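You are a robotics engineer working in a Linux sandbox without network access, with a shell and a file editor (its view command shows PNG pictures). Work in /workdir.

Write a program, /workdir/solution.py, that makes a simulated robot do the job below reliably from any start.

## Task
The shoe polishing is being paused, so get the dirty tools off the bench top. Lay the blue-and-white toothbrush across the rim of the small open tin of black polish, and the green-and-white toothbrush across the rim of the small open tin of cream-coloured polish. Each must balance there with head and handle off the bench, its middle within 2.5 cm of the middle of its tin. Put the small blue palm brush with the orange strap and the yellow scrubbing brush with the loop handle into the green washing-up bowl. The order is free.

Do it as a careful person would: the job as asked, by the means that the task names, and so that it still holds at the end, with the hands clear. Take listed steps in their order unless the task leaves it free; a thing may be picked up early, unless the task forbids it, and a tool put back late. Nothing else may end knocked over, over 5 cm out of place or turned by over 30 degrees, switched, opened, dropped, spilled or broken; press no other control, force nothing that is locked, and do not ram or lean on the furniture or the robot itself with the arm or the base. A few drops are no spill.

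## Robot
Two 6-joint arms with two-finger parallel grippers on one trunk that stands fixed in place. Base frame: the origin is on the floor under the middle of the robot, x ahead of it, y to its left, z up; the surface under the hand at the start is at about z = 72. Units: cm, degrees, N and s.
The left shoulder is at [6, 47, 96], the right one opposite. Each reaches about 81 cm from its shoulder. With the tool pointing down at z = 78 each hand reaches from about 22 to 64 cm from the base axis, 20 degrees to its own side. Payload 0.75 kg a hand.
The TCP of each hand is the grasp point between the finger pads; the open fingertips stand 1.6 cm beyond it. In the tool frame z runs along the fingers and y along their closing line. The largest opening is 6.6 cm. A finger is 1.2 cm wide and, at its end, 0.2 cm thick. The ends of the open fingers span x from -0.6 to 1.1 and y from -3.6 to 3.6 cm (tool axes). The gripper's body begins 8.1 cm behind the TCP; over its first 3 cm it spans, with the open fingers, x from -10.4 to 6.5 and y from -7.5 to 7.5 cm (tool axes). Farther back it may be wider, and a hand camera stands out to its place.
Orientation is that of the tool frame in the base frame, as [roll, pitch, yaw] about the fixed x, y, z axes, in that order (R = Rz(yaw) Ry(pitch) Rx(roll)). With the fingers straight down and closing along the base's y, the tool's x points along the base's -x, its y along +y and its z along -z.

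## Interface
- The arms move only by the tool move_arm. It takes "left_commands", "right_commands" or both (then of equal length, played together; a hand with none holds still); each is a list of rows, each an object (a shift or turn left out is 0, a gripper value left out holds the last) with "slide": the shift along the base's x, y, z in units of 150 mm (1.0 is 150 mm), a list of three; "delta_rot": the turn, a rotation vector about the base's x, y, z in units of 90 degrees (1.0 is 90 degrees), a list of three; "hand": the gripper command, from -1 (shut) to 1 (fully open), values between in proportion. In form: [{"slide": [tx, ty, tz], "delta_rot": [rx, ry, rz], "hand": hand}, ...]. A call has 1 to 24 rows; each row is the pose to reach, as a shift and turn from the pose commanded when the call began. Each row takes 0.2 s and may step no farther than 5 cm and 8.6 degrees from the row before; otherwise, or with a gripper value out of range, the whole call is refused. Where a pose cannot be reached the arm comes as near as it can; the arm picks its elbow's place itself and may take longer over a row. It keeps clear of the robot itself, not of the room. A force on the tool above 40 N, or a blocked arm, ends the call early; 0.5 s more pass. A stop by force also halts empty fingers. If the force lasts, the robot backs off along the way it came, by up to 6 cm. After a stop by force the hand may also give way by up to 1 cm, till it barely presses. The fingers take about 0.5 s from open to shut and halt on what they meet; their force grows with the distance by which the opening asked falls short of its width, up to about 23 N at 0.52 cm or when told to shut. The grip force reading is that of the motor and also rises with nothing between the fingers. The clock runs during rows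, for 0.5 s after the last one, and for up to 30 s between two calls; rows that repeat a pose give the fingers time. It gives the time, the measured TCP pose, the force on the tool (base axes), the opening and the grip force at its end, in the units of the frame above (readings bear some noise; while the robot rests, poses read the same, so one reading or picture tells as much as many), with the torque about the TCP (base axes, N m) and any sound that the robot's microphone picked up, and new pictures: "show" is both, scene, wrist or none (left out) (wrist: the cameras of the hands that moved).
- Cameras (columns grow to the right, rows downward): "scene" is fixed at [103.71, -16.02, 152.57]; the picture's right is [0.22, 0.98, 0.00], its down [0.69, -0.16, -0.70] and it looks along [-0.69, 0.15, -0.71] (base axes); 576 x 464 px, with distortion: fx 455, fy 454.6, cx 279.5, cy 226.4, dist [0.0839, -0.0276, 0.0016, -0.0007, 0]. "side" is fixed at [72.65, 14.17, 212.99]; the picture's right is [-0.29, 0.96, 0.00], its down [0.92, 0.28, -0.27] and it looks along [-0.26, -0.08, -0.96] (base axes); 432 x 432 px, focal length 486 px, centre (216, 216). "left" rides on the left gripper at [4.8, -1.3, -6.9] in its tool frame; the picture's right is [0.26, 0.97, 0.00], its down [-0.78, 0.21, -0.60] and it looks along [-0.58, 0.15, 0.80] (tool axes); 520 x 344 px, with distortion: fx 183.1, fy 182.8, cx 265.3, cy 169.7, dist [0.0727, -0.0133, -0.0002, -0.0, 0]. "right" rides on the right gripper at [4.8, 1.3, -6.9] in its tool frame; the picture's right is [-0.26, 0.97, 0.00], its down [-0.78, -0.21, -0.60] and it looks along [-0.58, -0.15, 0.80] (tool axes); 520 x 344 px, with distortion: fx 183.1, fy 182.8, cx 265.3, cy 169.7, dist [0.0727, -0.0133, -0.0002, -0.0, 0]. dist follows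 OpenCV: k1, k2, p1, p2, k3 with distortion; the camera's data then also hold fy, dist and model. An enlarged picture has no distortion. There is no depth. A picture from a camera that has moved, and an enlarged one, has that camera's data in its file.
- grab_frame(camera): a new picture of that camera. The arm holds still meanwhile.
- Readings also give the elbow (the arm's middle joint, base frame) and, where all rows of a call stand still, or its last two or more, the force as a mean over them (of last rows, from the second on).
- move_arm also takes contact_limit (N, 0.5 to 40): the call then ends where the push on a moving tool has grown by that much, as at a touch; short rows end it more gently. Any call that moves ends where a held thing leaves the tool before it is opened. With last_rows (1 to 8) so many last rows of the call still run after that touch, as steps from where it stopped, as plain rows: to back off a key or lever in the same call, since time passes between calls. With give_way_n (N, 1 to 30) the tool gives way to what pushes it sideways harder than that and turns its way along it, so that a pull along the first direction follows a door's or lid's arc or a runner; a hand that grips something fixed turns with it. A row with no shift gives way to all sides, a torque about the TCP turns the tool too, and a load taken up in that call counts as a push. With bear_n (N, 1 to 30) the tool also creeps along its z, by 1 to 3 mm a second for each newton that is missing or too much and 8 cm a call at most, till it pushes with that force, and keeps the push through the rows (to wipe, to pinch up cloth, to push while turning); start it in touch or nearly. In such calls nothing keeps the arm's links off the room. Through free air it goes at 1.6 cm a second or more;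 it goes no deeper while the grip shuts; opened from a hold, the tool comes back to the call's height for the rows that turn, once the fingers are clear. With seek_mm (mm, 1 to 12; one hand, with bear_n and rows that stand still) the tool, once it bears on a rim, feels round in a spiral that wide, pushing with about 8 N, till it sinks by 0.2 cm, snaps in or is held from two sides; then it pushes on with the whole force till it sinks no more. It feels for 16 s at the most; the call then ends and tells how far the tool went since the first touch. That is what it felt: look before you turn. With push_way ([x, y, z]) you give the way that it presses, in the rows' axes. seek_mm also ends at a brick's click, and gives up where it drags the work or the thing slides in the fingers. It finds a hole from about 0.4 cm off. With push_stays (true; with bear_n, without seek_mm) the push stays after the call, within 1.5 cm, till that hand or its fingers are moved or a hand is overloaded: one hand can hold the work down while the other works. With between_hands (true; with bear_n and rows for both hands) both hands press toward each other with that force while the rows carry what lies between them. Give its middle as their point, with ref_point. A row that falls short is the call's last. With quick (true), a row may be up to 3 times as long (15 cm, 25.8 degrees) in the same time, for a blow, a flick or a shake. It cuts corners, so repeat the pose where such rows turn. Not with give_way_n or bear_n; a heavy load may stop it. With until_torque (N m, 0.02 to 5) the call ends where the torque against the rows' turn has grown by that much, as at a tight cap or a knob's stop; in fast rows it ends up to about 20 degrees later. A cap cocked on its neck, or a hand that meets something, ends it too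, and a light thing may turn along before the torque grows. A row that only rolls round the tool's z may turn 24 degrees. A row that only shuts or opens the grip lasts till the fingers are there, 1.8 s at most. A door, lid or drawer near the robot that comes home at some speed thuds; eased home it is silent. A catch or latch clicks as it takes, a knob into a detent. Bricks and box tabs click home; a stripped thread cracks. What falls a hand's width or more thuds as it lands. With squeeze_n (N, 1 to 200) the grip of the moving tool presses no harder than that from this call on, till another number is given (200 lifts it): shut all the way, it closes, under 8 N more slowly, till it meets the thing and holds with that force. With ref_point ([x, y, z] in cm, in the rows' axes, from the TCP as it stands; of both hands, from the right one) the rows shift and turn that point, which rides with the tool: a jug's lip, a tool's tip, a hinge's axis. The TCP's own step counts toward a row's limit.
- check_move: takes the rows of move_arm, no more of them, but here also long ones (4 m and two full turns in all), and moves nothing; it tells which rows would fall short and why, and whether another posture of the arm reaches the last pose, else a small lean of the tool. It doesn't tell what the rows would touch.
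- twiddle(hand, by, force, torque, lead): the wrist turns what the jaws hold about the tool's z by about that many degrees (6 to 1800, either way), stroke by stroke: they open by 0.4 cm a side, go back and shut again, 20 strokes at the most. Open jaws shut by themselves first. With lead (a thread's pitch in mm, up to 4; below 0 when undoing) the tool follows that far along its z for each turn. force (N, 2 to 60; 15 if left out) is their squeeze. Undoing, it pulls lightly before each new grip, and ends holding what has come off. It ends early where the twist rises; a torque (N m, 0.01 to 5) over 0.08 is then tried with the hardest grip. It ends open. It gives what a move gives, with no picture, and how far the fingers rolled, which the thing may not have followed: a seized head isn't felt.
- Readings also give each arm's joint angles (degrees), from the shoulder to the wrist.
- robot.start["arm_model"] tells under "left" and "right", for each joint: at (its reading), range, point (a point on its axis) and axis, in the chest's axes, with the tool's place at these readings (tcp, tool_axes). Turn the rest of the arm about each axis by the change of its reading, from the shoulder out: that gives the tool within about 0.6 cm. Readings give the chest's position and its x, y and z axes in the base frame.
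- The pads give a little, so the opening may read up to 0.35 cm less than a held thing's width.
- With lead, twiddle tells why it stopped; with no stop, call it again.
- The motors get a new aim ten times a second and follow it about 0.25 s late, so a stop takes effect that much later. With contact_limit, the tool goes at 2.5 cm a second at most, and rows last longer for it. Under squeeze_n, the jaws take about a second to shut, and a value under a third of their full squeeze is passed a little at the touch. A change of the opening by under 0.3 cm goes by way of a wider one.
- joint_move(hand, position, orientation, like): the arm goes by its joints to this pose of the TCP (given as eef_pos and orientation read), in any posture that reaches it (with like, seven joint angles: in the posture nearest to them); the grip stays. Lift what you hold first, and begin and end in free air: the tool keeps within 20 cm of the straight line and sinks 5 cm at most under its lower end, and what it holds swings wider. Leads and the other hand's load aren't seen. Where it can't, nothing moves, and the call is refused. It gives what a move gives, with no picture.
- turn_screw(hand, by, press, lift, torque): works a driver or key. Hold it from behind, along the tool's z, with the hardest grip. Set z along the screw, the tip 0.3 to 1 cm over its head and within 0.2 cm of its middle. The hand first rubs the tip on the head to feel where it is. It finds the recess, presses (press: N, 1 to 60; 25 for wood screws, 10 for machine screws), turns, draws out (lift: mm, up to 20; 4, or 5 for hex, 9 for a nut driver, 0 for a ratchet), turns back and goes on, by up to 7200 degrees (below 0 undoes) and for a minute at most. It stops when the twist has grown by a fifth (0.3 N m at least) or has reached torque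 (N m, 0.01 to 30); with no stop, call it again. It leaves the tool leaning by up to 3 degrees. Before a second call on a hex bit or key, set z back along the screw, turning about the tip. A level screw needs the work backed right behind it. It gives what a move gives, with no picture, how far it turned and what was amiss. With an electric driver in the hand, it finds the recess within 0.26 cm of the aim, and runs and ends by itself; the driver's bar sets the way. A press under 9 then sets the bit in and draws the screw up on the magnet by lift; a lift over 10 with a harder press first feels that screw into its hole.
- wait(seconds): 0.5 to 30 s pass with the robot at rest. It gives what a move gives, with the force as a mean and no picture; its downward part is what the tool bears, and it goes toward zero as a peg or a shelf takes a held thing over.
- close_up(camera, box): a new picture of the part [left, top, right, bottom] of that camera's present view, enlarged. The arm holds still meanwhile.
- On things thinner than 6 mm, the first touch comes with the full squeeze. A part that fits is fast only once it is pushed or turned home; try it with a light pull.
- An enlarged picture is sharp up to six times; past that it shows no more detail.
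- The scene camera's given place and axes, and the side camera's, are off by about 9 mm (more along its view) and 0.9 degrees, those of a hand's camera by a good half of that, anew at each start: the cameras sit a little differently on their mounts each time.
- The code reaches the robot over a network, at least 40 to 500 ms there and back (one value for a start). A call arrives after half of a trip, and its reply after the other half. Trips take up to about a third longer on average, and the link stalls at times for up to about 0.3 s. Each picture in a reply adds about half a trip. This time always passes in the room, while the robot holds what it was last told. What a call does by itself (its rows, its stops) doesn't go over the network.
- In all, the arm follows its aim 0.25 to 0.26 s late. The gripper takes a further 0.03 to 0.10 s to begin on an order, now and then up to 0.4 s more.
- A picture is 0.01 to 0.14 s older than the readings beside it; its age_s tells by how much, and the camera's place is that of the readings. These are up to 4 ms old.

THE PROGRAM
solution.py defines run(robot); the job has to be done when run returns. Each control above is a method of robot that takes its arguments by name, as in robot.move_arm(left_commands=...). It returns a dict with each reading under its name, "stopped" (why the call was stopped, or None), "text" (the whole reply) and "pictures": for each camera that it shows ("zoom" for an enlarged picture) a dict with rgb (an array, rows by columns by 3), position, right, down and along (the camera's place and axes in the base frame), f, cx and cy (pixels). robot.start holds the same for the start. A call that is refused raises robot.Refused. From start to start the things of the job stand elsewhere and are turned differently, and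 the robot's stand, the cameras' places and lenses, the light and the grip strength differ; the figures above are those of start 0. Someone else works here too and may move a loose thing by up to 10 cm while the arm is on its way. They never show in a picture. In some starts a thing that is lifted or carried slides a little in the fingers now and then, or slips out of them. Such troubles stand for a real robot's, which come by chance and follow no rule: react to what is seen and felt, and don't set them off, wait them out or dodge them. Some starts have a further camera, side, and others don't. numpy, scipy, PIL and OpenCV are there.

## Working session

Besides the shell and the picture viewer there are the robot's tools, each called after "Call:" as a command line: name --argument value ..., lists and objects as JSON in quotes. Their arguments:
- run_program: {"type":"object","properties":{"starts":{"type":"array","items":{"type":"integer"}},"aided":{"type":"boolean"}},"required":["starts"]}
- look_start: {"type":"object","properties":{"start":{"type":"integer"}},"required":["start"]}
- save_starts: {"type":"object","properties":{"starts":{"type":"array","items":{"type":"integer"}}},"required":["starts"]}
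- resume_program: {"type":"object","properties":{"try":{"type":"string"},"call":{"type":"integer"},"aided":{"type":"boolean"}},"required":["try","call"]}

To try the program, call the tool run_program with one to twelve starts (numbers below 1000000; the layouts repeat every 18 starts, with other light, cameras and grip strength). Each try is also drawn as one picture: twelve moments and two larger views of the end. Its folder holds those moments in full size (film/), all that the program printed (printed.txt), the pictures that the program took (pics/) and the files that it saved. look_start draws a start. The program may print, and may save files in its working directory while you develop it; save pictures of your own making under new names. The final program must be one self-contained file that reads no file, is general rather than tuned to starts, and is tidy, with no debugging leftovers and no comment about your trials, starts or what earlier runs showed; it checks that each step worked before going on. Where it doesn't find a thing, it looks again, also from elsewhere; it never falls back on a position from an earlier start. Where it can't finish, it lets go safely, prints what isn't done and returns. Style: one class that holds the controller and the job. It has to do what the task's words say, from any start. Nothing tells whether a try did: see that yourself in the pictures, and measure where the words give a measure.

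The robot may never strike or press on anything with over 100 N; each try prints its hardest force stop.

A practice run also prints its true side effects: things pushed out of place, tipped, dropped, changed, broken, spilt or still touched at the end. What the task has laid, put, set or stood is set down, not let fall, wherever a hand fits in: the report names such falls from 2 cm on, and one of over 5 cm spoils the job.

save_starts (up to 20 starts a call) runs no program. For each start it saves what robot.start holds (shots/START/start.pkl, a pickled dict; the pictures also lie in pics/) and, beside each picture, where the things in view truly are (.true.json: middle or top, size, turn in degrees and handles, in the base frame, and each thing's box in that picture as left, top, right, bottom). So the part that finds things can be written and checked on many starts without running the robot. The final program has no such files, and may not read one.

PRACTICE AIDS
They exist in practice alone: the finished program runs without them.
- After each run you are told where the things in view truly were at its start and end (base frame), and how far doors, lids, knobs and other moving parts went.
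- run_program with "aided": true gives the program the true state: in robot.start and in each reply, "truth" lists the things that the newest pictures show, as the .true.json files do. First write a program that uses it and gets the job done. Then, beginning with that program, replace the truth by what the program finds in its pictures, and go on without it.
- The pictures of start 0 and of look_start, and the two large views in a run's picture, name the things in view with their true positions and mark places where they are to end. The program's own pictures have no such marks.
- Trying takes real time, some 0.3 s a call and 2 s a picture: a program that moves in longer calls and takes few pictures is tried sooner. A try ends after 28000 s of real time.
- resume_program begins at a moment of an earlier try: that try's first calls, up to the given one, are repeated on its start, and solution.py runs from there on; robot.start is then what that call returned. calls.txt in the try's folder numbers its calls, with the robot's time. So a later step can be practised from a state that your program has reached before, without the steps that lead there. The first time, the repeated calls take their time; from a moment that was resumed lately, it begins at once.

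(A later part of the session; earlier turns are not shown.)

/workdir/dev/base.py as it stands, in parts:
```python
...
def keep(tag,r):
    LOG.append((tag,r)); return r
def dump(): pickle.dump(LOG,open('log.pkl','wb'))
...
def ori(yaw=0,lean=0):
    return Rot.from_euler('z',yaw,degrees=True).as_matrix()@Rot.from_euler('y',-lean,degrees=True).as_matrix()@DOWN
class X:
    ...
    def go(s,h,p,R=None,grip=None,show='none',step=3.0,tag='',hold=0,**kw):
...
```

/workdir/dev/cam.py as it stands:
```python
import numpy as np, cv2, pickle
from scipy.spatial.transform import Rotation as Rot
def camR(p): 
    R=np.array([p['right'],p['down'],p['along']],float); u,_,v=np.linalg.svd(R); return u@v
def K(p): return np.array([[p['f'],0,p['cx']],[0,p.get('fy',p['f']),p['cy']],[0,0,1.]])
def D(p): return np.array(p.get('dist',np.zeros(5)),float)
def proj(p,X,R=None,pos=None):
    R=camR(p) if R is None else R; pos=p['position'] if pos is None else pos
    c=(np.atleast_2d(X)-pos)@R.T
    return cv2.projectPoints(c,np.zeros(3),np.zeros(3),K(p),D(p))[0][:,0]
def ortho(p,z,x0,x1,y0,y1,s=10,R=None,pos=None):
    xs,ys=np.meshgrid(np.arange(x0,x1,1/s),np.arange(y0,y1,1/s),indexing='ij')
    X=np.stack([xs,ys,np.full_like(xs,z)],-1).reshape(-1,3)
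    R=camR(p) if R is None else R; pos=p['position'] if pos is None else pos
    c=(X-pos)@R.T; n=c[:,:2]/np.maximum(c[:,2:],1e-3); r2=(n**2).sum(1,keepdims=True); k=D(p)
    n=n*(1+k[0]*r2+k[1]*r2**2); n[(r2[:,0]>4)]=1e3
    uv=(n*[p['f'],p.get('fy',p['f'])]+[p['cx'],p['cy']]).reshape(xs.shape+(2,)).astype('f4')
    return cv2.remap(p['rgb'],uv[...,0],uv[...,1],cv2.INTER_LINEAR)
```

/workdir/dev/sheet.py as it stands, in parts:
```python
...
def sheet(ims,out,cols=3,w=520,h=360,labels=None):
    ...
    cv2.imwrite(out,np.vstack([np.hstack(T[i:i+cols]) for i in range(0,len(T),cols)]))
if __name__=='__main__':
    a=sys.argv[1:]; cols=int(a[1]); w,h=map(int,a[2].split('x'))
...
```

View /workdir/dev/a.png

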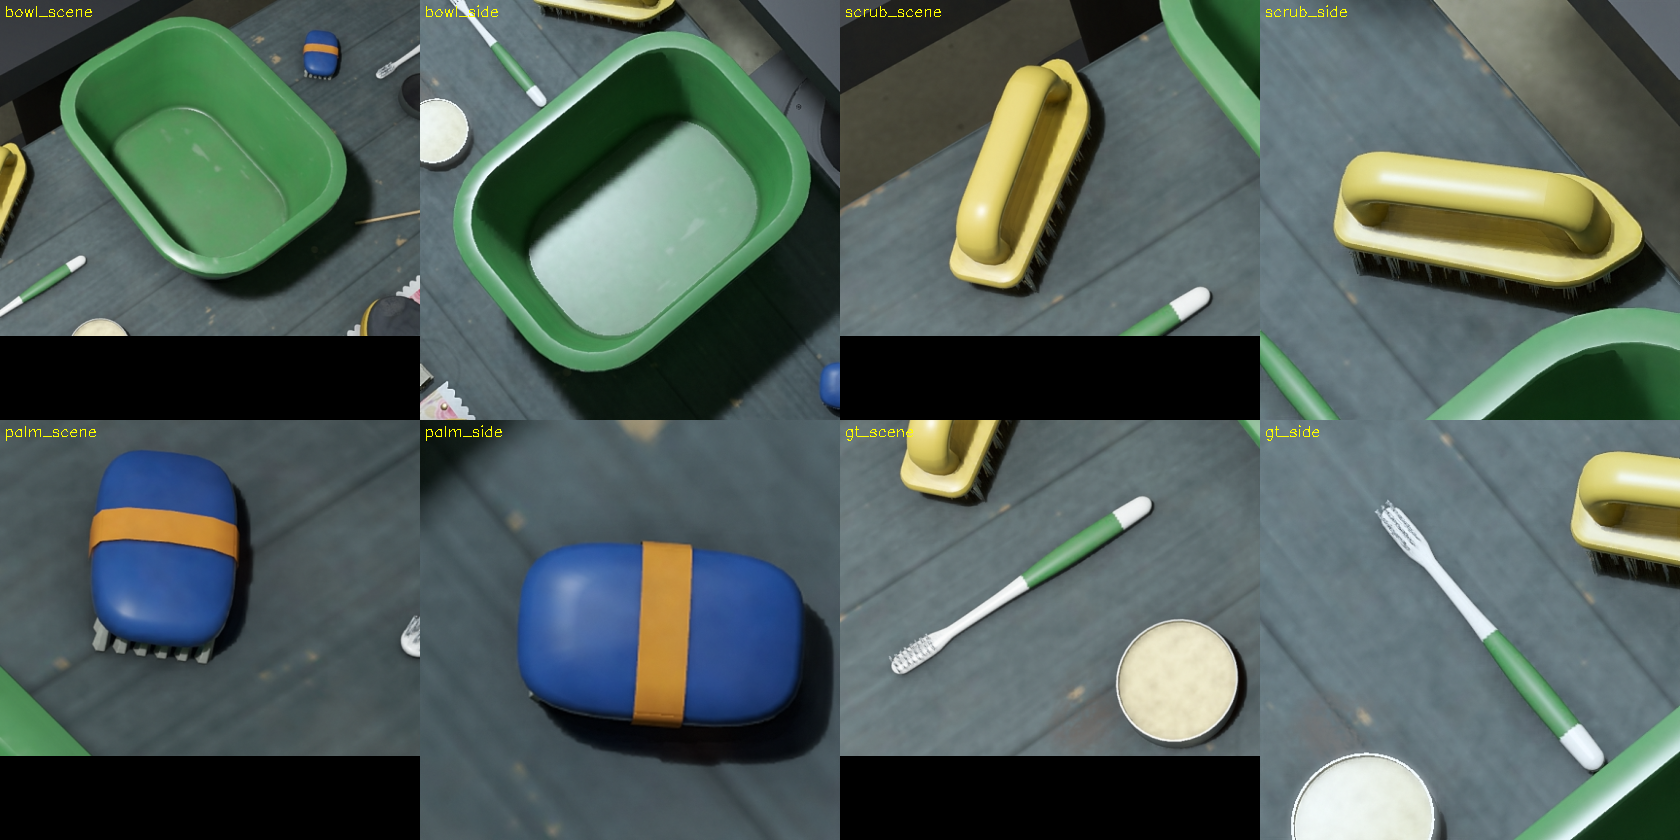

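View /workdir/dev/b.png

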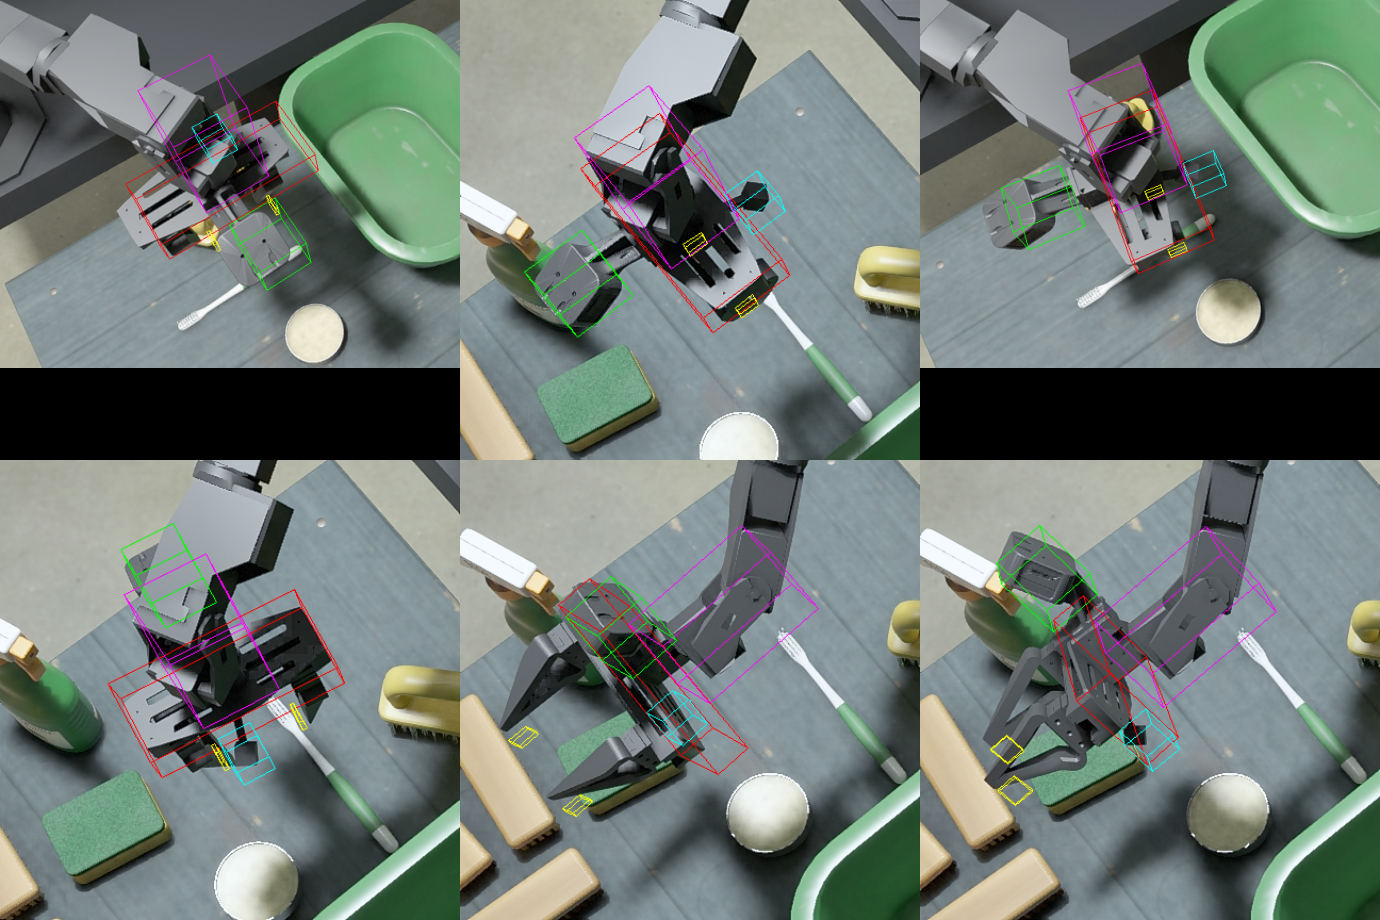

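```bash
cd /workdir; cat > dev/t3.py <<'E'
import sys; sys.path.insert(0,'dev')
from cam import *; from sheet import sheet
L=dict((t,r) for t,r in pickle.load(open('runs/003_start4/log.pkl','rb')))
def o(p,cen,yaw,z,hx,hy,s,g=1):
    ys,xs=np.meshgrid(np.arange(-hy,hy,1/s),np.arange(-hx,hx,1/s),indexing='ij')
    c,sn=np.cos(np.radians(yaw)),np.sin(np.radians(yaw))
    X=np.stack([cen[0]+c*xs+sn*ys,cen[1]+sn*xs-c*ys,np.full_like(xs,z)],-1).reshape(-1,3)
    uv=proj(p,X).reshape(xs.shape+(2,)).astype('f4')
    im=cv2.remap(p['rgb'],uv[...,0],uv[...,1],cv2.INTER_LINEAR)[:,:,::-1].copy()
    for i in range(-hx,hx+1,g):
        for j in range(-hy,hy+1,g): cv2.circle(im,(int((i+hx)*s),int((j+hy)*s)),2 if i%5==0 and j%5==0 else 1,(0,0,255) if i%5==0 or j%5==0 else (255,255,255),-1)
    return im
z=lambda t:L[t]['pictures']['zoom']
print(z('bowl_side')['position'],z('bowl_scene')['position'])
ims=[o(z('bowl_side'),(41.6,.8),-179,87,20,15,20),o(z('bowl_side'),(41.6,.8),-179,72.5,20,15,20),
 o(z('scrub_side'),(28.2,-22.6),133,75.5,10,7,40),o(z('gt_side'),(41.5,-26.6),-90,72.5,12,8,33)]
sheet(ims,'dev/a.png',2,800,600)
E
python3 dev/t3.py
```

```text
[ 53.11  31.31 216.5 ] [ 77.01 -29.89 163.81]
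```

View /workdir/dev/a.png

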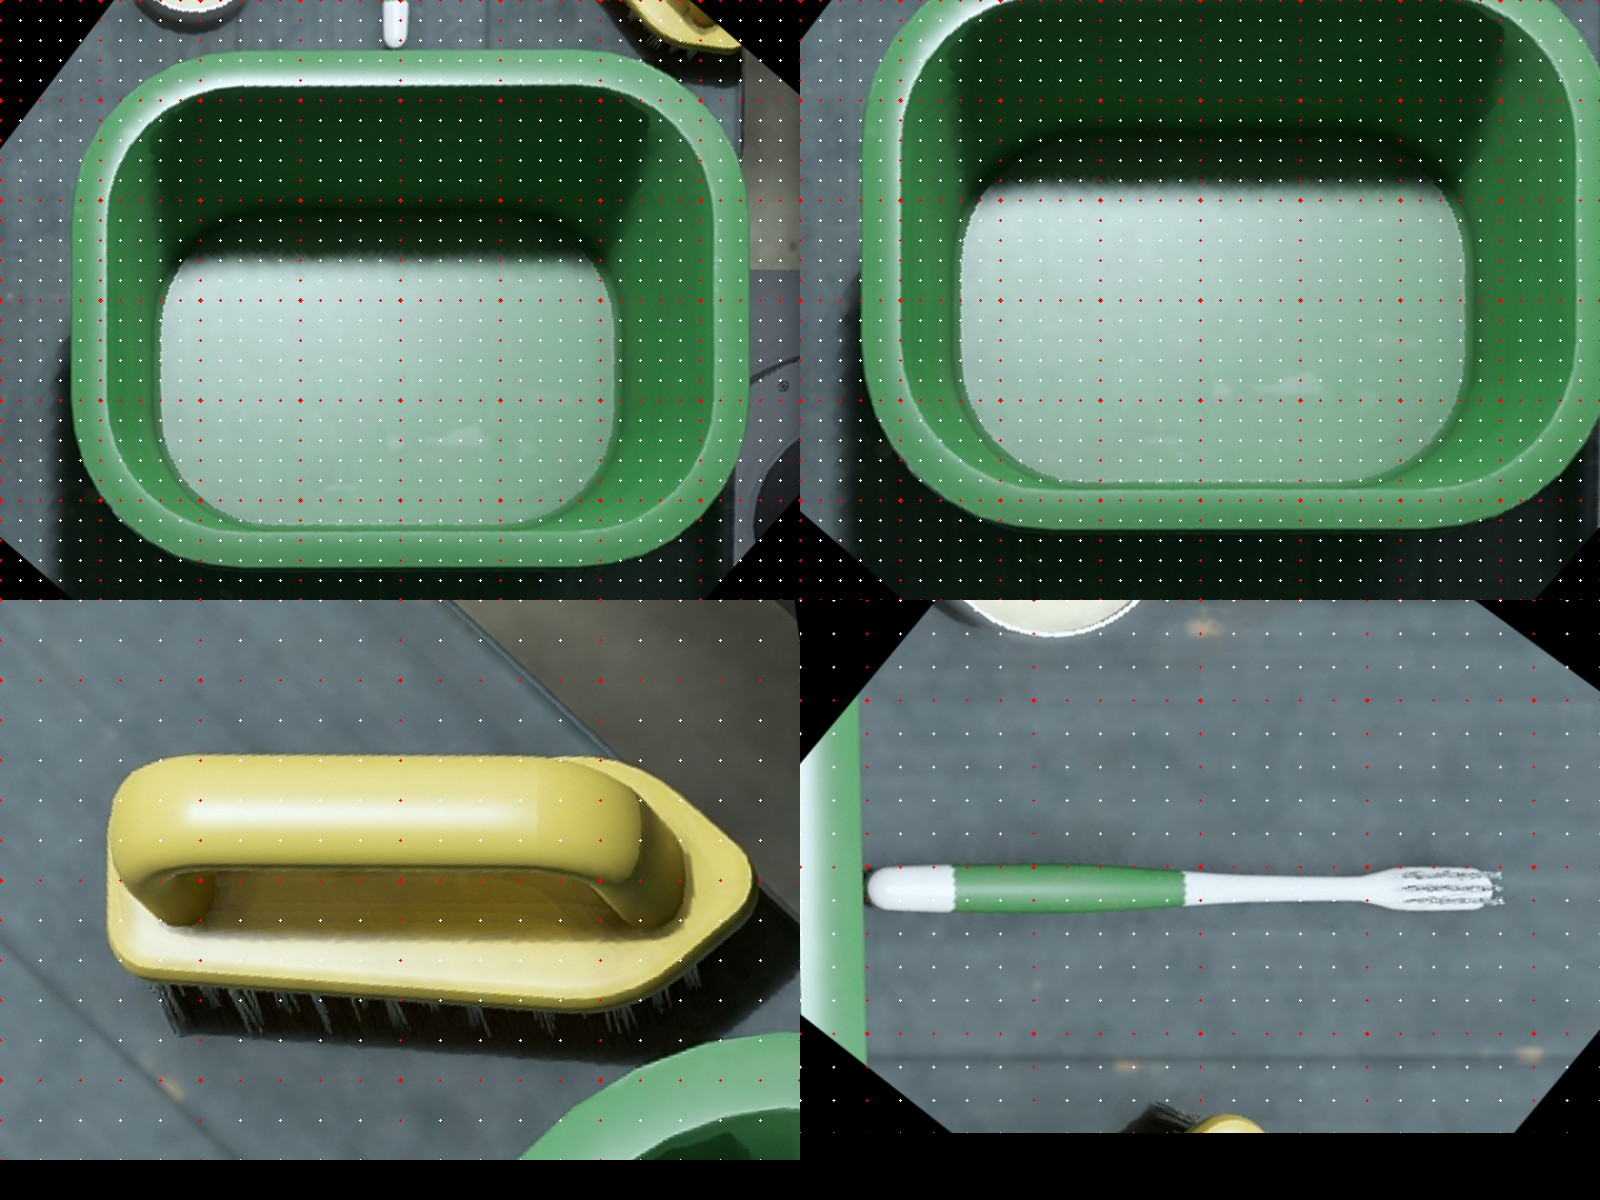

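```bash
cd /workdir; cat > dev/t4.py <<'E'
import sys; sys.path.insert(0,'dev')
from cam import *; from sheet import sheet
ims=[];lab=[]
for i in range(0,18):
    s=pickle.load(open(f'shots/{i}/start.pkl','rb'))
    for h in ('left','right')[i%2:i%2+1]:
        p=s['pictures'][h];P=np.array(s[h+'_eef_pos']);R=Rot.from_euler('xyz',s[h+'_orientation'],degrees=True).as_matrix()
        print(i,h,np.round((p['position']-P)@R,2),np.round(np.array(p['along'])@R,3),p['f'],p['cx'],p['cy'],p['dist'][:2],p['rgb'].shape)
        im=p['rgb'][:,:,::-1].copy(); im=np.clip(255*(im/255.)**.6,0,255).astype('u1')
        w=s[h+'_gripper_width']/2
        u=proj(p,np.array([[x,y,1.6] for x in(-.6,.6) for y in(-w,w)])@R.T+P)
        for q in u: cv2.circle(im,tuple(q.astype(int)),2,(0,0,255),-1)
        ims.append(im);lab.append(f'{i}{h}')
sheet(ims,'dev/a.png',4,416,276,lab)
E
python3 dev/t4.py
```

```text
0 left [ 4.78 -1.27 -6.91] [-0.578  0.154  0.802] 183.1 265.3 169.7 [ 0.0727 -0.0133] (344, 520, 3)
1 right [ 4.8   1.34 -6.87] [-0.577 -0.153  0.802] 183.1 265.3 169.7 [ 0.0727 -0.0133] (344, 520, 3)
2 left [ 4.81 -1.25 -6.91] [-0.578  0.153  0.802] 183.1 265.3 169.7 [ 0.0727 -0.0133] (344, 520, 3)
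3 right [ 4.82  1.22 -6.91] [-0.576 -0.152  0.803] 183.1 265.3 169.7 [ 0.0727 -0.0133] (344, 520, 3)
4 left [ 4.79 -1.26 -6.93] [-0.578  0.153  0.802] 183.1 265.3 169.7 [ 0.0727 -0.0133] (344, 520, 3)
5 right [ 4.84  1.23 -6.88] [-0.578 -0.153  0.802] 183.1 265.3 169.7 [ 0.0727 -0.0133] (344, 520, 3)
6 left [ 4.8  -1.26 -6.93] [-0.577  0.152  0.802] 183.1 265.3 169.7 [ 0.0727 -0.0133] (344, 520, 3)
7 right [ 4.8   1.32 -6.85] [-0.578 -0.152  0.802] 183.1 265.3 169.7 [ 0.0727 -0.0133] (344, 520, 3)
8 left [ 4.8  -1.31 -6.9 ] [-0.578  0.153  0.802] 183.1 265.3 169.7 [ 0.0727 -0.0133] (344, 520, 3)
9 right [ 4.85  1.33 -6.9 ] [-0.577 -0.151  0.803] 183.1 265.3 169.7 [ 0.0727 -0.0133] (344, 520, 3)
10 left [ 4.81 -1.25 -6.9 ] [-0.576  0.152  0.803] 183.1 265.3 169.7 [ 0.0727 -0.0133] (344, 520, 3)
11 right [ 4.75  1.23 -6.89] [-0.576 -0.153  0.803] 183.1 265.3 169.7 [ 0.0727 -0.0133] (344, 520, 3)
12 left [ 4.75 -1.23 -6.91] [-0.579  0.152  0.801] 183.1 265.3 169.7 [ 0.0727 -0.0133] (344, 520, 3)
13 right [ 4.84  1.28 -6.86] [-0.577 -0.155  0.802] 183.1 265.3 169.7 [ 0.0727 -0.0133] (344, 520, 3)
14 left [ 4.83 -1.25 -6.91] [-0.576  0.154  0.803] 183.1 265.3 169.7 [ 0.0727 -0.0133] (344, 520, 3)
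15 right [ 4.85  1.32 -6.87] [-0.577 -0.152  0.803] 183.1 265.3 169.7 [ 0.0727 -0.0133] (344, 520, 3)
16 left [ 4.8  -1.23 -6.9 ] [-0.576  0.154  0.803] 183.1 265.3 169.7 [ 0.0727 -0.0133] (344, 520, 3)
17 right [ 4.85  1.23 -6.87] [-0.577 -0.154  0.802] 183.1 265.3 169.7 [ 0.0727 -0.0133] (344, 520, 3)
```

View /workdir/dev/a.png

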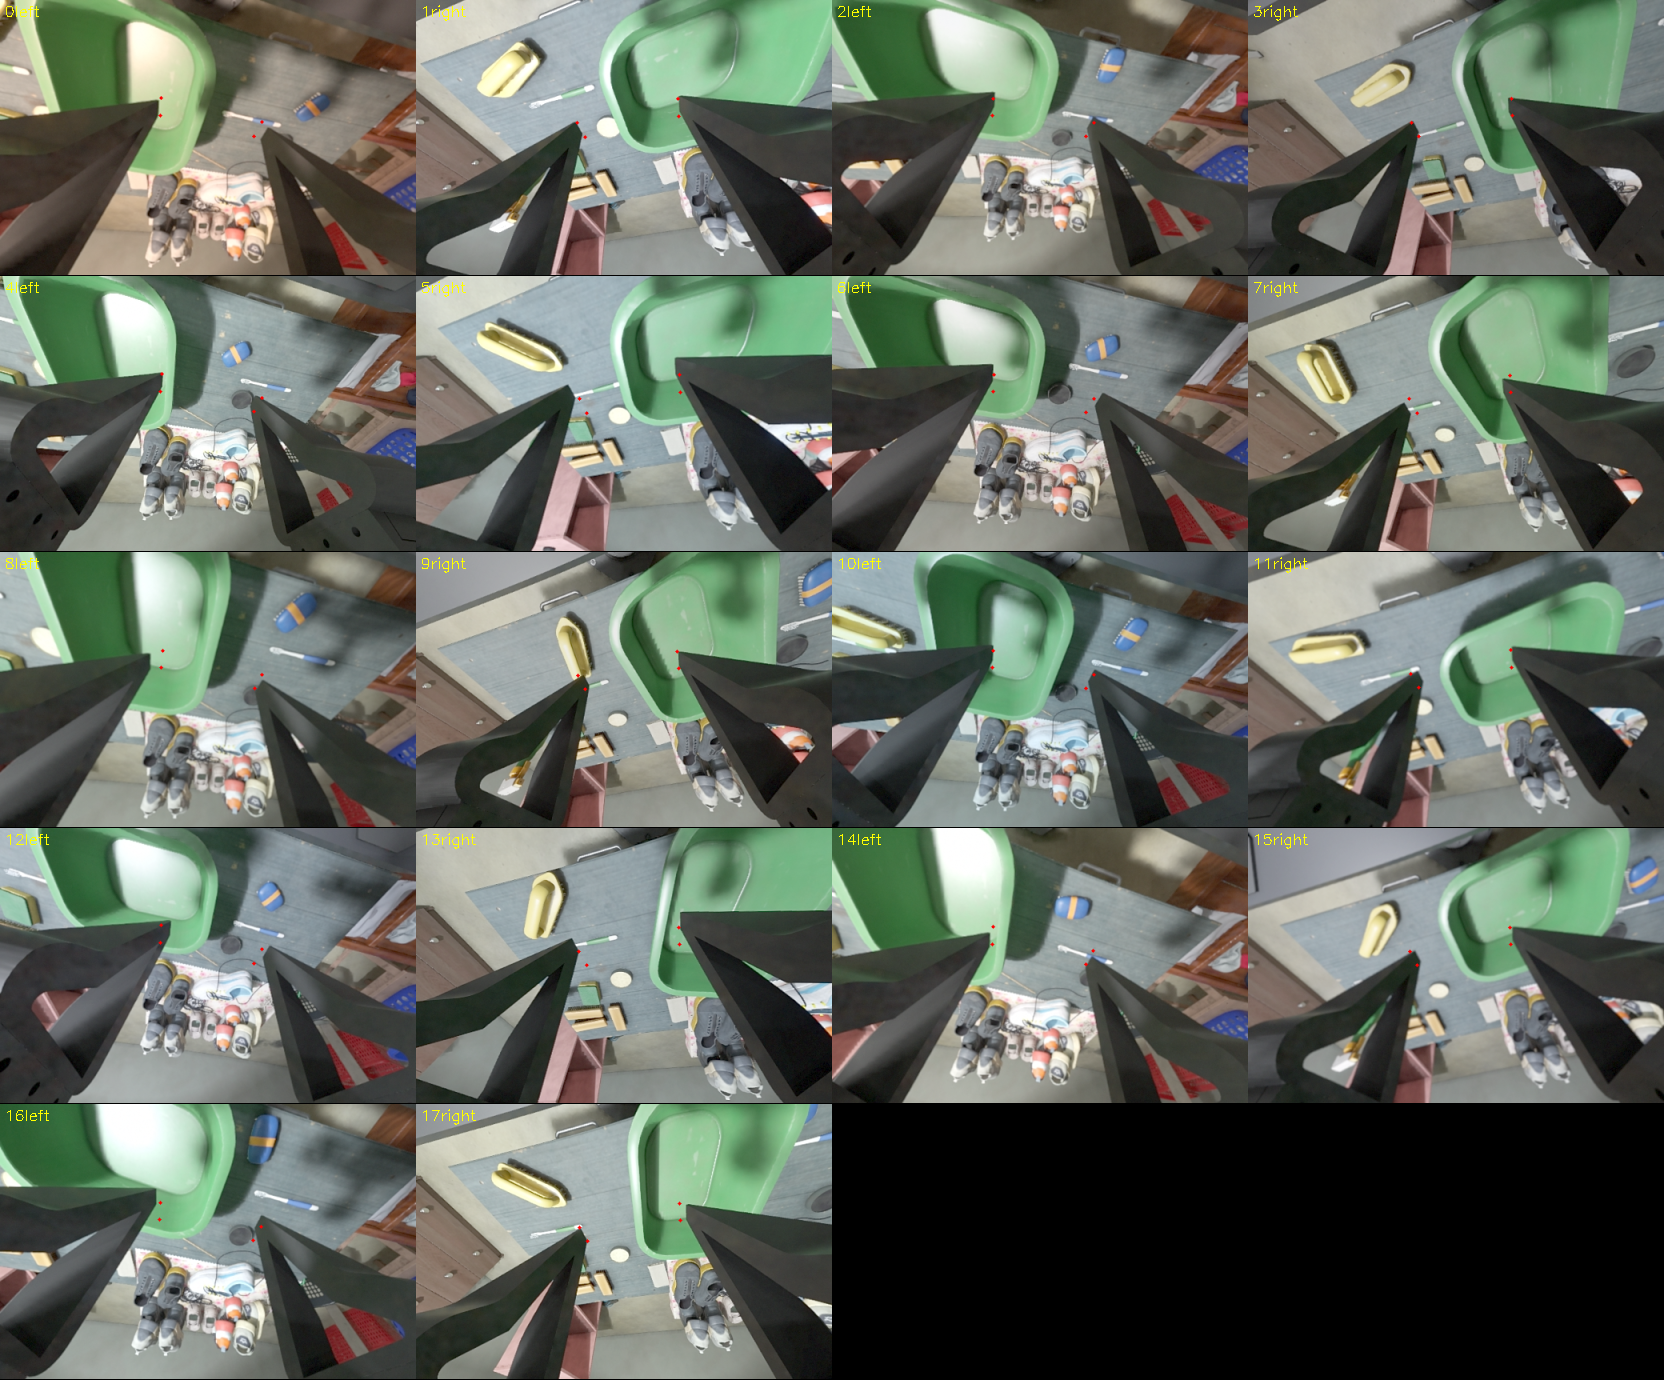

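```bash
cd /workdir; cat > dev/t5.py <<'E'
import sys; sys.path.insert(0,'dev')
from cam import *; from sheet import sheet
L=dict((t,r) for t,r in pickle.load(open('runs/003_start4/log.pkl','rb')))
ims=[]
for t in ('open1.0','open0.5','open0.0','open-0.6'):
    p=L[t]['pictures']['right']
    im=p['rgb'][:,:,::-1].copy(); im=np.clip(255*(im/255.)**.55,0,255).astype('u1')
    im=cv2.resize(im[100:],None,fx=1.6,fy=1.6,interpolation=cv2.INTER_CUBIC)
    for u in range(0,520,50):
        for v in range(100,344,50): cv2.circle(im,(int((u+.5)*1.6),int((v-100+.5)*1.6)),1,(0,0,255),-1)
    ims.append(im)
sheet(ims,'dev/a.png',2,832,390)
E
python3 dev/t5.py
```

```text
(no output)
```

View /workdir/dev/a.png

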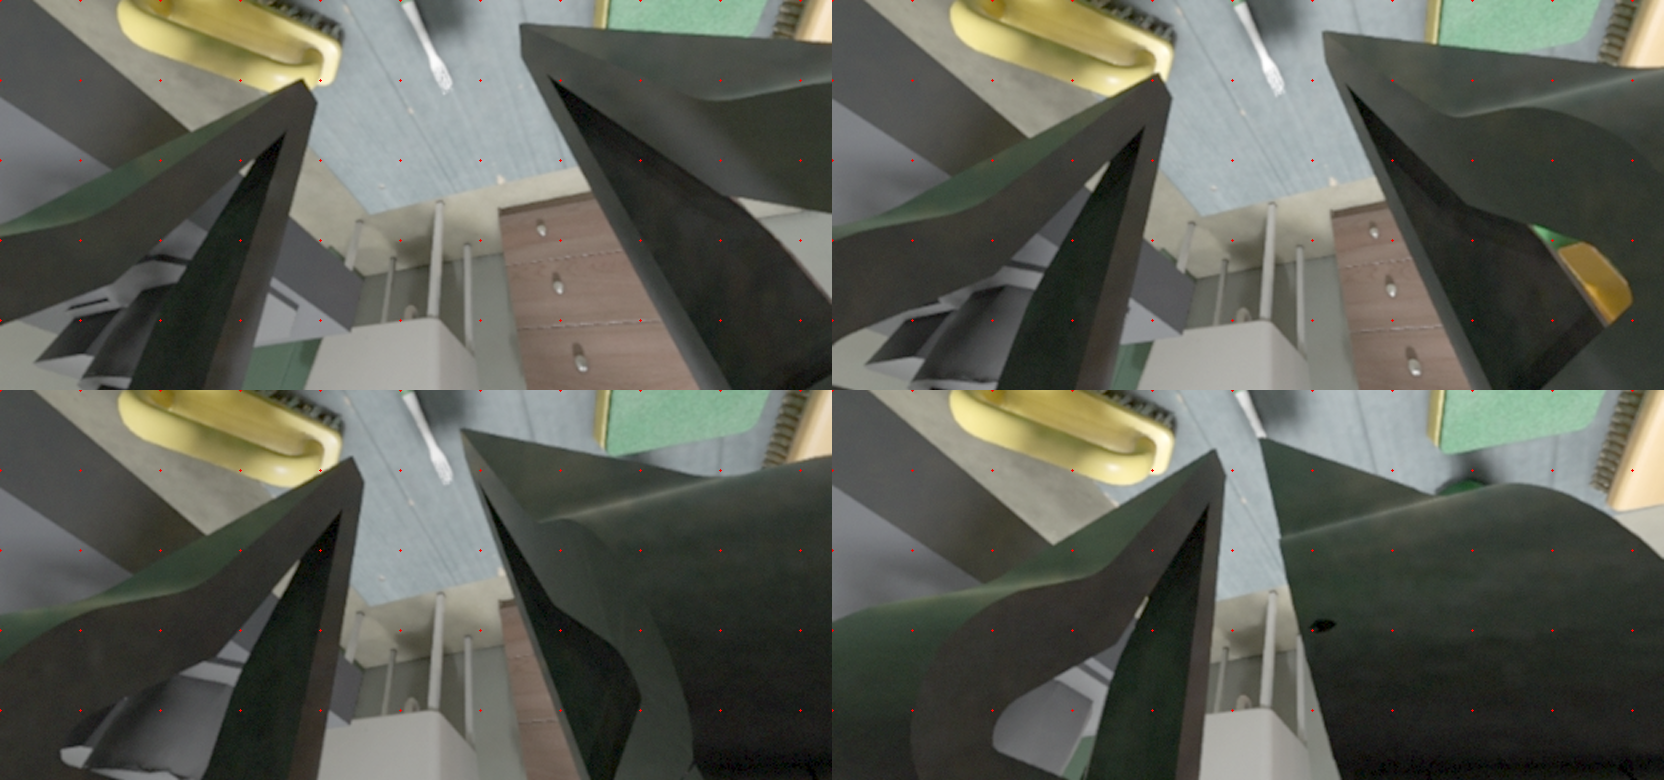

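```bash
cd /workdir; cat > dev/fing.py <<'E'
import sys; sys.path.insert(0,'dev')
from cam import *; from sheet import sheet
from scipy.optimize import least_squares
from scipy.ndimage import map_coordinates, gaussian_filter
def toolcam(r,h):
    p=r['pictures'][h];P=np.array(r[h+'_eef_pos']);R=Rot.from_euler('xyz',r[h+'_orientation'],degrees=True).as_matrix()
    return (p['position']-P)@R, camR(p)@R
def pr(p,c):
    n=c[...,:2]/c[...,2:]; r2=(n**2).sum(-1,keepdims=True); k=p['dist']
    return n*(1+k[0]*r2+k[1]*r2**2)*[p['f'],p['fy']]+[p['cx'],p['cy']]
def edges(m,w):
    ax,bx,cx,dx,dy,ay=m; E=[]
    for s in(-1,1):
        A=np.array([ax,s*w/2,1.6]);B=np.array([bx,s*w/2,1.6]);C=np.array([cx,s*w/2,-3]);D=np.array([dx,s*(w/2+dy),-1.5]);A2=A+[0,s*ay,0]
        for a,b,t in((D,A2,np.linspace(0,.93,20)),(A,B,np.linspace(.2,.8,6)),(B,C,np.linspace(.05,1,20))):
            E.append((a+t[:,None]*(b-a),np.tile(s*(b-a)/np.linalg.norm(b-a),(len(t),1))))
    return np.vstack([e[0] for e in E]),np.vstack([e[1] for e in E])
def uvn(p,pos,R,X,T):
    u=pr(p,(X-pos[...,None,:])@R.T); v=pr(p,(X+.01*T-pos[...,None,:])@R.T)-u; v/=np.linalg.norm(v,axis=-1,keepdims=True)
    return u,np.stack([-v[...,1],v[...,0]],-1)
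def samp(g,u): return map_coordinates(g,[u[...,1],u[...,0]],order=1,mode='nearest')
def search(r,h,m):
    p=r['pictures'][h]; pos,R=toolcam(r,h); X,T=edges(m,r[h+'_gripper_width'])
    g=np.log(p['rgb'].astype('f4').mean(2)+12); best=np.zeros(3)
    for span,step,d in((1.6,.2,4),(.3,.05,2)):
        a=np.arange(-span,span+.01,step); G=np.stack(np.meshgrid(a,a,a),-1).reshape(-1,3)+best
        u,n=uvn(p,pos+G,R,X,T); gg=gaussian_filter(g,d/2.5)
        sc=np.clip(samp(gg,u+d*n)-samp(gg,u-d*n),-.5,.8).mean(1); best=G[sc.argmax()]
    return best,sc.max()
if __name__=='__main__':
    L=dict((t,r) for t,r in pickle.load(open('runs/003_start4/log.pkl','rb')))
    r=L['open1.0']; p=r['pictures']['right']; pos,R=toolcam(r,'right')
    obs={'A':[(189.4,150),(325.6,115)],'B':[(197.5,163.8),(325.6,135.6)],'C':[(150,340.6),(456,342)],'D':[(62.5,206),(520,126)]}
    def res(q):
        ax,bx,cx,dx,dy=q[:5]; t=q[5:8]; o=[]
        for i,s in enumerate((-1,1)):
            P={'A':[ax,s*3.3,1.6],'B':[bx,s*3.3,1.6]}
            for k in 'AB': o+=list(pr(p,(np.array(P[k])-pos-t)@R.T)-obs[k][i])
            C=np.array(P['B'])+q[8+i]*(np.array([cx,s*3.3,-3])-P['B']); o+=list(pr(p,(C-pos-t)@R.T)-obs['C'][i])
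            Dd=np.array(P['A'])+q[10+i]*(np.array([dx,s*(3.3+dy),-1.5])-P['A']); o+=list(pr(p,(Dd-pos-t)@R.T)-obs['D'][i])
        return o+[(ax+bx)*10]
    f=least_squares(res,[.6,-.6,-1,1,1.5,0,0,0,1,1,1,1]); print(f.x.round(2),np.abs(f.fun).max())
    m=np.r_[f.x[:5],0.1]
    S=[(pickle.load(open(f'shots/{i}/start.pkl','rb')),h) for i in range(18) for h in('left','right')]
    X,T=edges(m,6.6);u,n=uvn(p,pos+f.x[5:8],R,X,T);print(u[0],n[0])
    for it in range(2):
        off=[search(r,h,m) for r,h in S]; O=[]
        for (r,h),(t,sc) in zip(S,off):
            p=r['pictures'][h]; pos,R=toolcam(r,h); X,T=edges(m,r[h+'_gripper_width']); u,n=uvn(p,pos+t,R,X,T)
            g=gaussian_filter(p['rgb'].astype('f4').mean(2),.8); d=np.arange(-4,4.01,.25)
            pf=samp(g,u[:,None]+d[:,None]*n[:,None]); gr=np.gradient(pf,axis=1); k=gr.argmax(1)
            O.append((u+d[k,None]*n,n,gr.max(1)>1.5,pos,R,p,r[h+'_gripper_width']))
        def res(q):
            o=[]
            for i,(e,n,ok,pos,R,p,w) in enumerate(O):
                X,T=edges(q[:6],w); u=pr(p,(X-pos-q[6+3*i:9+3*i])@R.T); o.append(((u-e)*n).sum(1)*ok)
            return np.r_[np.concatenate(o),q[6:].reshape(-1,3).mean(0)*[1e3,0,0]]
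        f=least_squares(res,np.r_[m,np.concatenate([t for t,_ in off])],loss='soft_l1',f_scale=.5)
        m=f.x[:6]; t=f.x[6:].reshape(-1,3); print(m.round(2),t.mean(0).round(2),t.std(0).round(2),np.median(np.abs(f.fun)),np.round([s for _,s in off],2).min())
    print(np.abs(t-np.array([a for a,_ in off])).max(0)); print(t.round(2)[:12])
    pickle.dump(t,open('dev/mount.pkl','wb'))
    ims=[]
    for (r,h),tt in list(zip(S,t))[8:20]:
        p=r['pictures'][h]; pos,R=toolcam(r,h); X,T=edges(m,6.6); u,n=uvn(p,pos+tt,R,X,T); im=p['rgb'][:,:,::-1].copy()
        for q in u: cv2.circle(im,tuple(q.round().astype(int)),1,(0,0,255),-1)
        ims.append(im)
    sheet(ims,'dev/a.png',4,416,276)
E
time python3 dev/fing.py
```

```text
[ 0.47 -0.47 -1.14  1.48  0.23 -0.78 -0.04  0.66  1.4   1.49  1.61  1.87] 7.326816106470801
[139.58189039 172.2928906 ] [-0.40818175 -0.91290069]
[ 0.83 -0.21 -1.06  1.64  0.68 -0.05] [ 0.    0.05 -0.04] [0.47 0.27 0.45] 0.4083507024589972 0.56
[ 0.85 -0.22 -1.07  1.52  1.07 -0.13] [ 0.    0.05 -0.03] [0.47 0.27 0.45] 0.4240479133333106 0.64
[0.05057758 0.0373564  0.14237741]
[[-0.06  0.06  0.82]
 [ 0.62 -0.17 -0.54]
 [ 0.45 -0.22 -0.27]
 [-0.1  -0.1   0.17]
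 [-0.05  0.12 -0.39]
 [-0.44 -0.03 -0.05]
 [-0.59 -0.12  0.36]
 [ 0.23  0.07 -0.44]
 [ 0.44  0.19 -0.83]
 [-0.46  0.28  0.52]
 [-0.26 -0.03 -0.07]
 [-0.92  0.19 -0.03]]
real	0m40.283s
user	0m38.982s
sys	0m5.371s
```

View /workdir/dev/a.png

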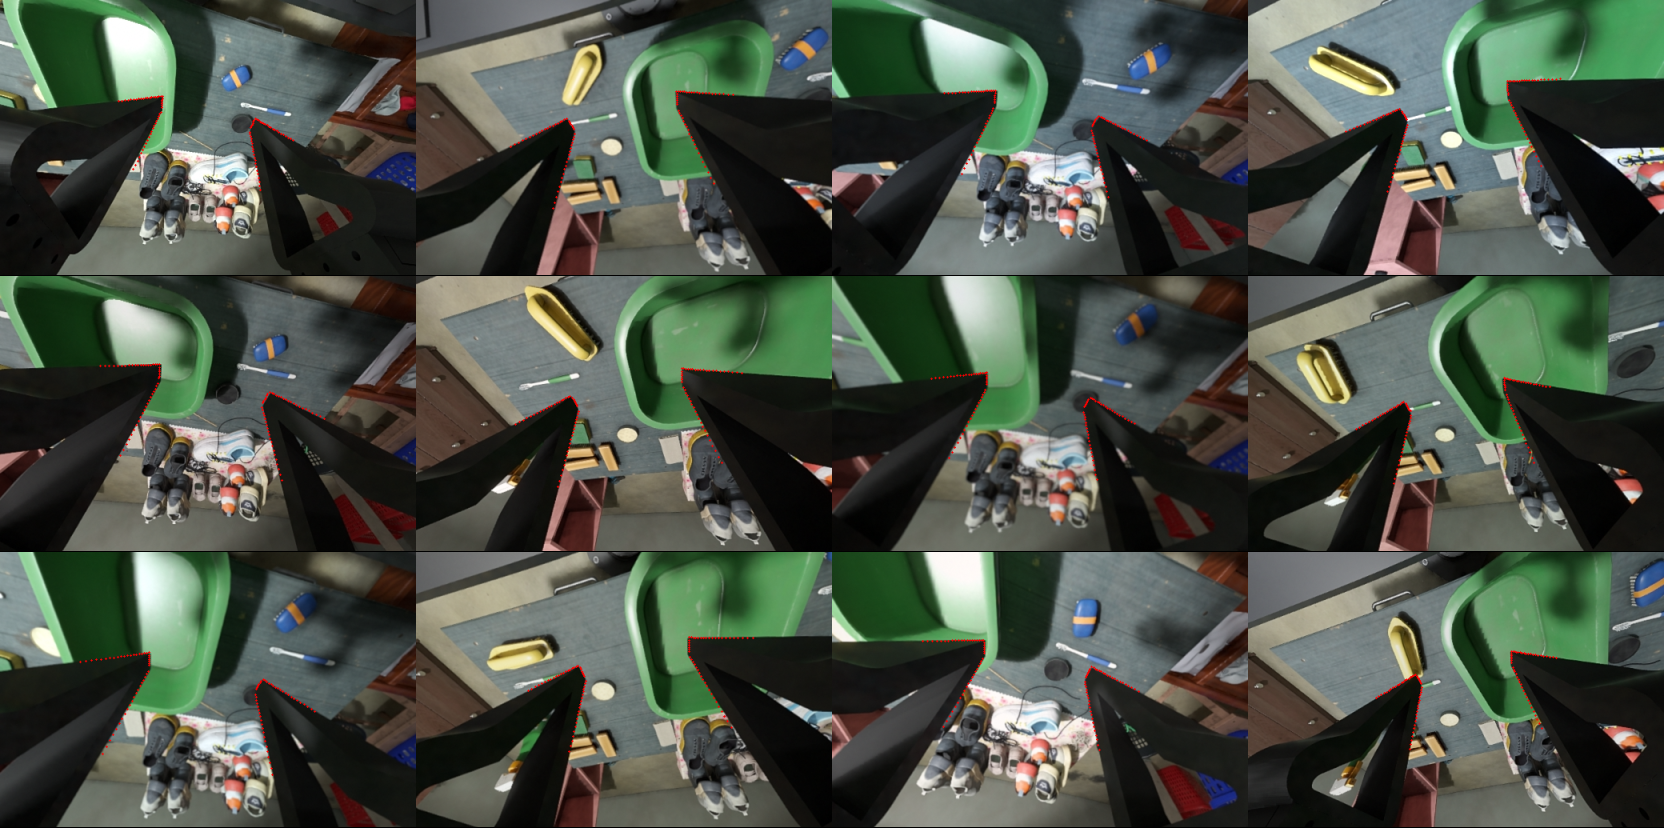

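```bash
cd /workdir; cat > dev/t6.py <<'E'
import sys,json; sys.path.insert(0,'dev')
from cam import *; from sheet import sheet
t=pickle.load(open('dev/mount.pkl','rb'))
ims=[];lab=[]
for i in range(0,18):
    s=pickle.load(open(f'shots/{i}/start.pkl','rb'))
    T={}
    for c in s['pictures']:
      for x in json.load(open(f'shots/{i}/pics/000_{c}.true.json'))['things']:
        if 'size' in x: T[(x['name'],x['centre'][1]>0)]=x
    for k,h in enumerate(('left','right')):
        if (i+k)%2: continue
        p=s['pictures'][h];R=Rot.from_euler('xyz',s[h+'_orientation'],degrees=True).as_matrix()
        y0=-55 if k else 10
        im=ortho(p,73,20,65,y0,y0+45,6,pos=p['position']+R@t[2*i+k])[:,:,::-1].copy()
        q=lambda a:(int((a[1]-y0)*6),int((a[0]-20)*6))
        for (n,_),x in T.items():
            c=np.array(x['centre'][:2]);d=np.array([np.cos(np.radians(x['yaw'])),np.sin(np.radians(x['yaw']))])
            if 'tin' in n: cv2.circle(im,q(c),22,(0,0,255),1)
            elif 'brush' in n: cv2.line(im,q(c+d*x['size'][0]/2),q(c-d*x['size'][0]/2),(0,0,255),1)
        ims.append(im);lab.append(f'{i}{h}')
sheet(ims,'dev/b.png',6,270,270,lab)
E
python3 dev/t6.py
```

```text
(no output)
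```

View /workdir/dev/b.png

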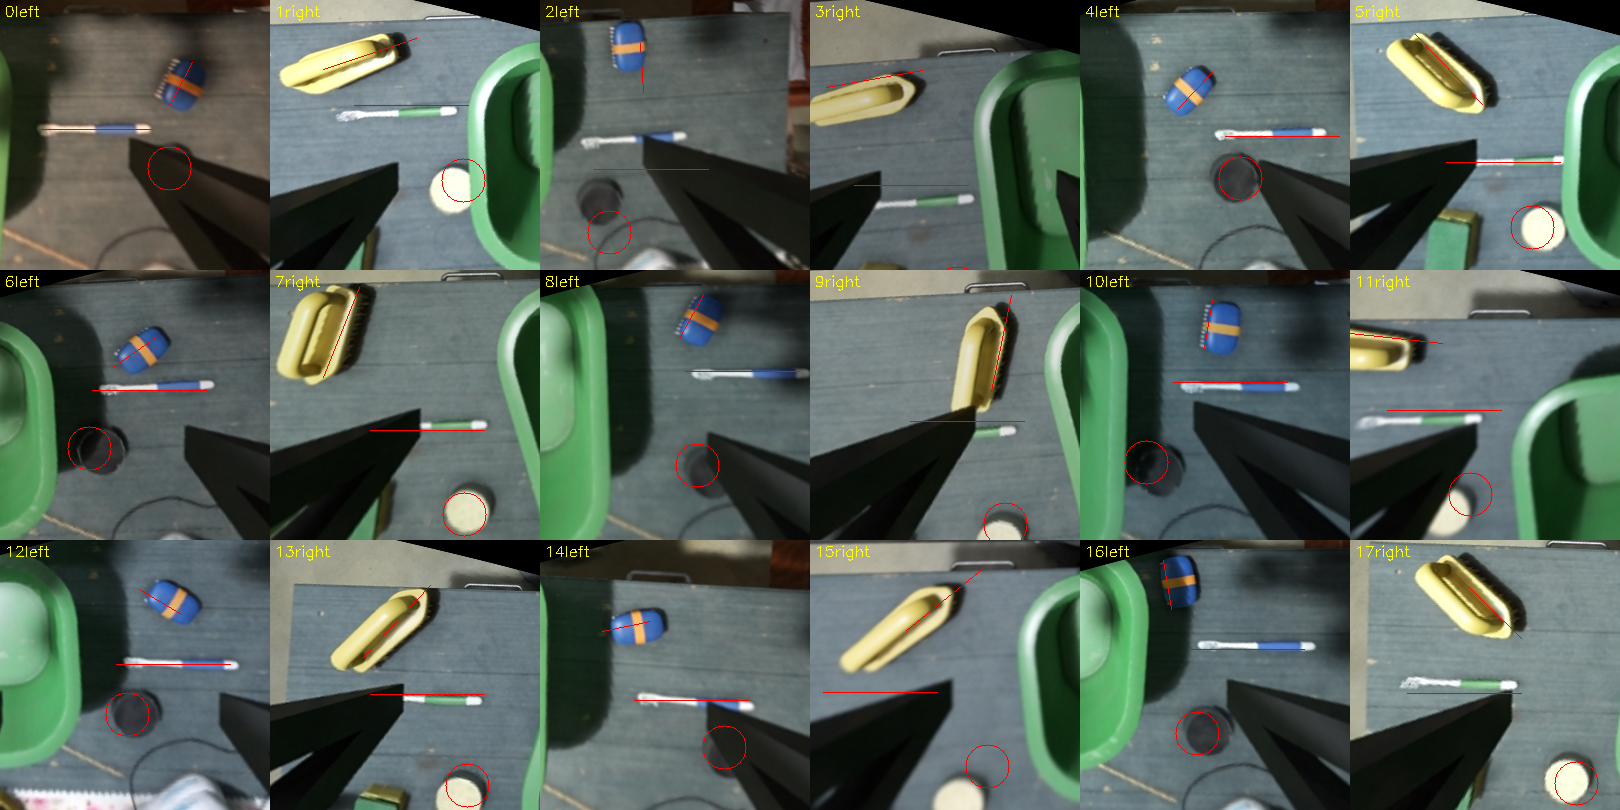

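```bash
cd /workdir; cat dev/base.py > solution.py; cat >> solution.py <<'E'
def pix(p,X):
    c=np.array([p['right'],p['down'],p['along']])@(np.array(X,float)-p['position']); n=c[:2]/c[2]; k=p.get('dist',[0,0]); r2=n@n
    return n*(1+k[0]*r2+k[1]*r2*r2)*p['f']+[p['cx'],p['cy']],c[2]
def zoom(robot,cam,X,half,tag):
    p=robot.start['pictures'][cam]; u,d=pix(p,X); r=half*p['f']/d; H,W=p['rgb'].shape[:2]
    b=[int(max(0,u[0]-r)),int(max(0,u[1]-r)),int(min(W,u[0]+r)),int(min(H,u[1]+r))]
    try: keep(tag,robot.close_up(camera=cam,box=b))
    except robot.Refused as e: print(e)
def run(robot):
    x=X(robot); S=robot.start
    for cam in ('scene','side'):
        for y in (-35,35): zoom(robot,cam,[45,y,72],28,'ref')
    for h,s in (('left',1),('right',-1)):
        P=[(30,30,105,0,0),(30,32,92,0,0),(28,32,86,0,0),(28,32,92,0,0),(40,32,95,0,0),(48,32,98,0,0),(40,28,98,90,0),(40,28,90,90,0),(40,45,98,0,0),(40,48,100,-90,0),(42,35,100,-60,0),(40,30,100,0,-20),(25,30,100,0,20),(40,30,100,90,-20),(40,10,103,60,0),(30,30,105,0,0)]
        for px,py,pz,yaw,lean in P:
            x.go(h,[px,s*py,pz],ori(s*yaw,lean),show='wrist',tag='look'+h)
    dump()
E
```

```text
(no output)
```

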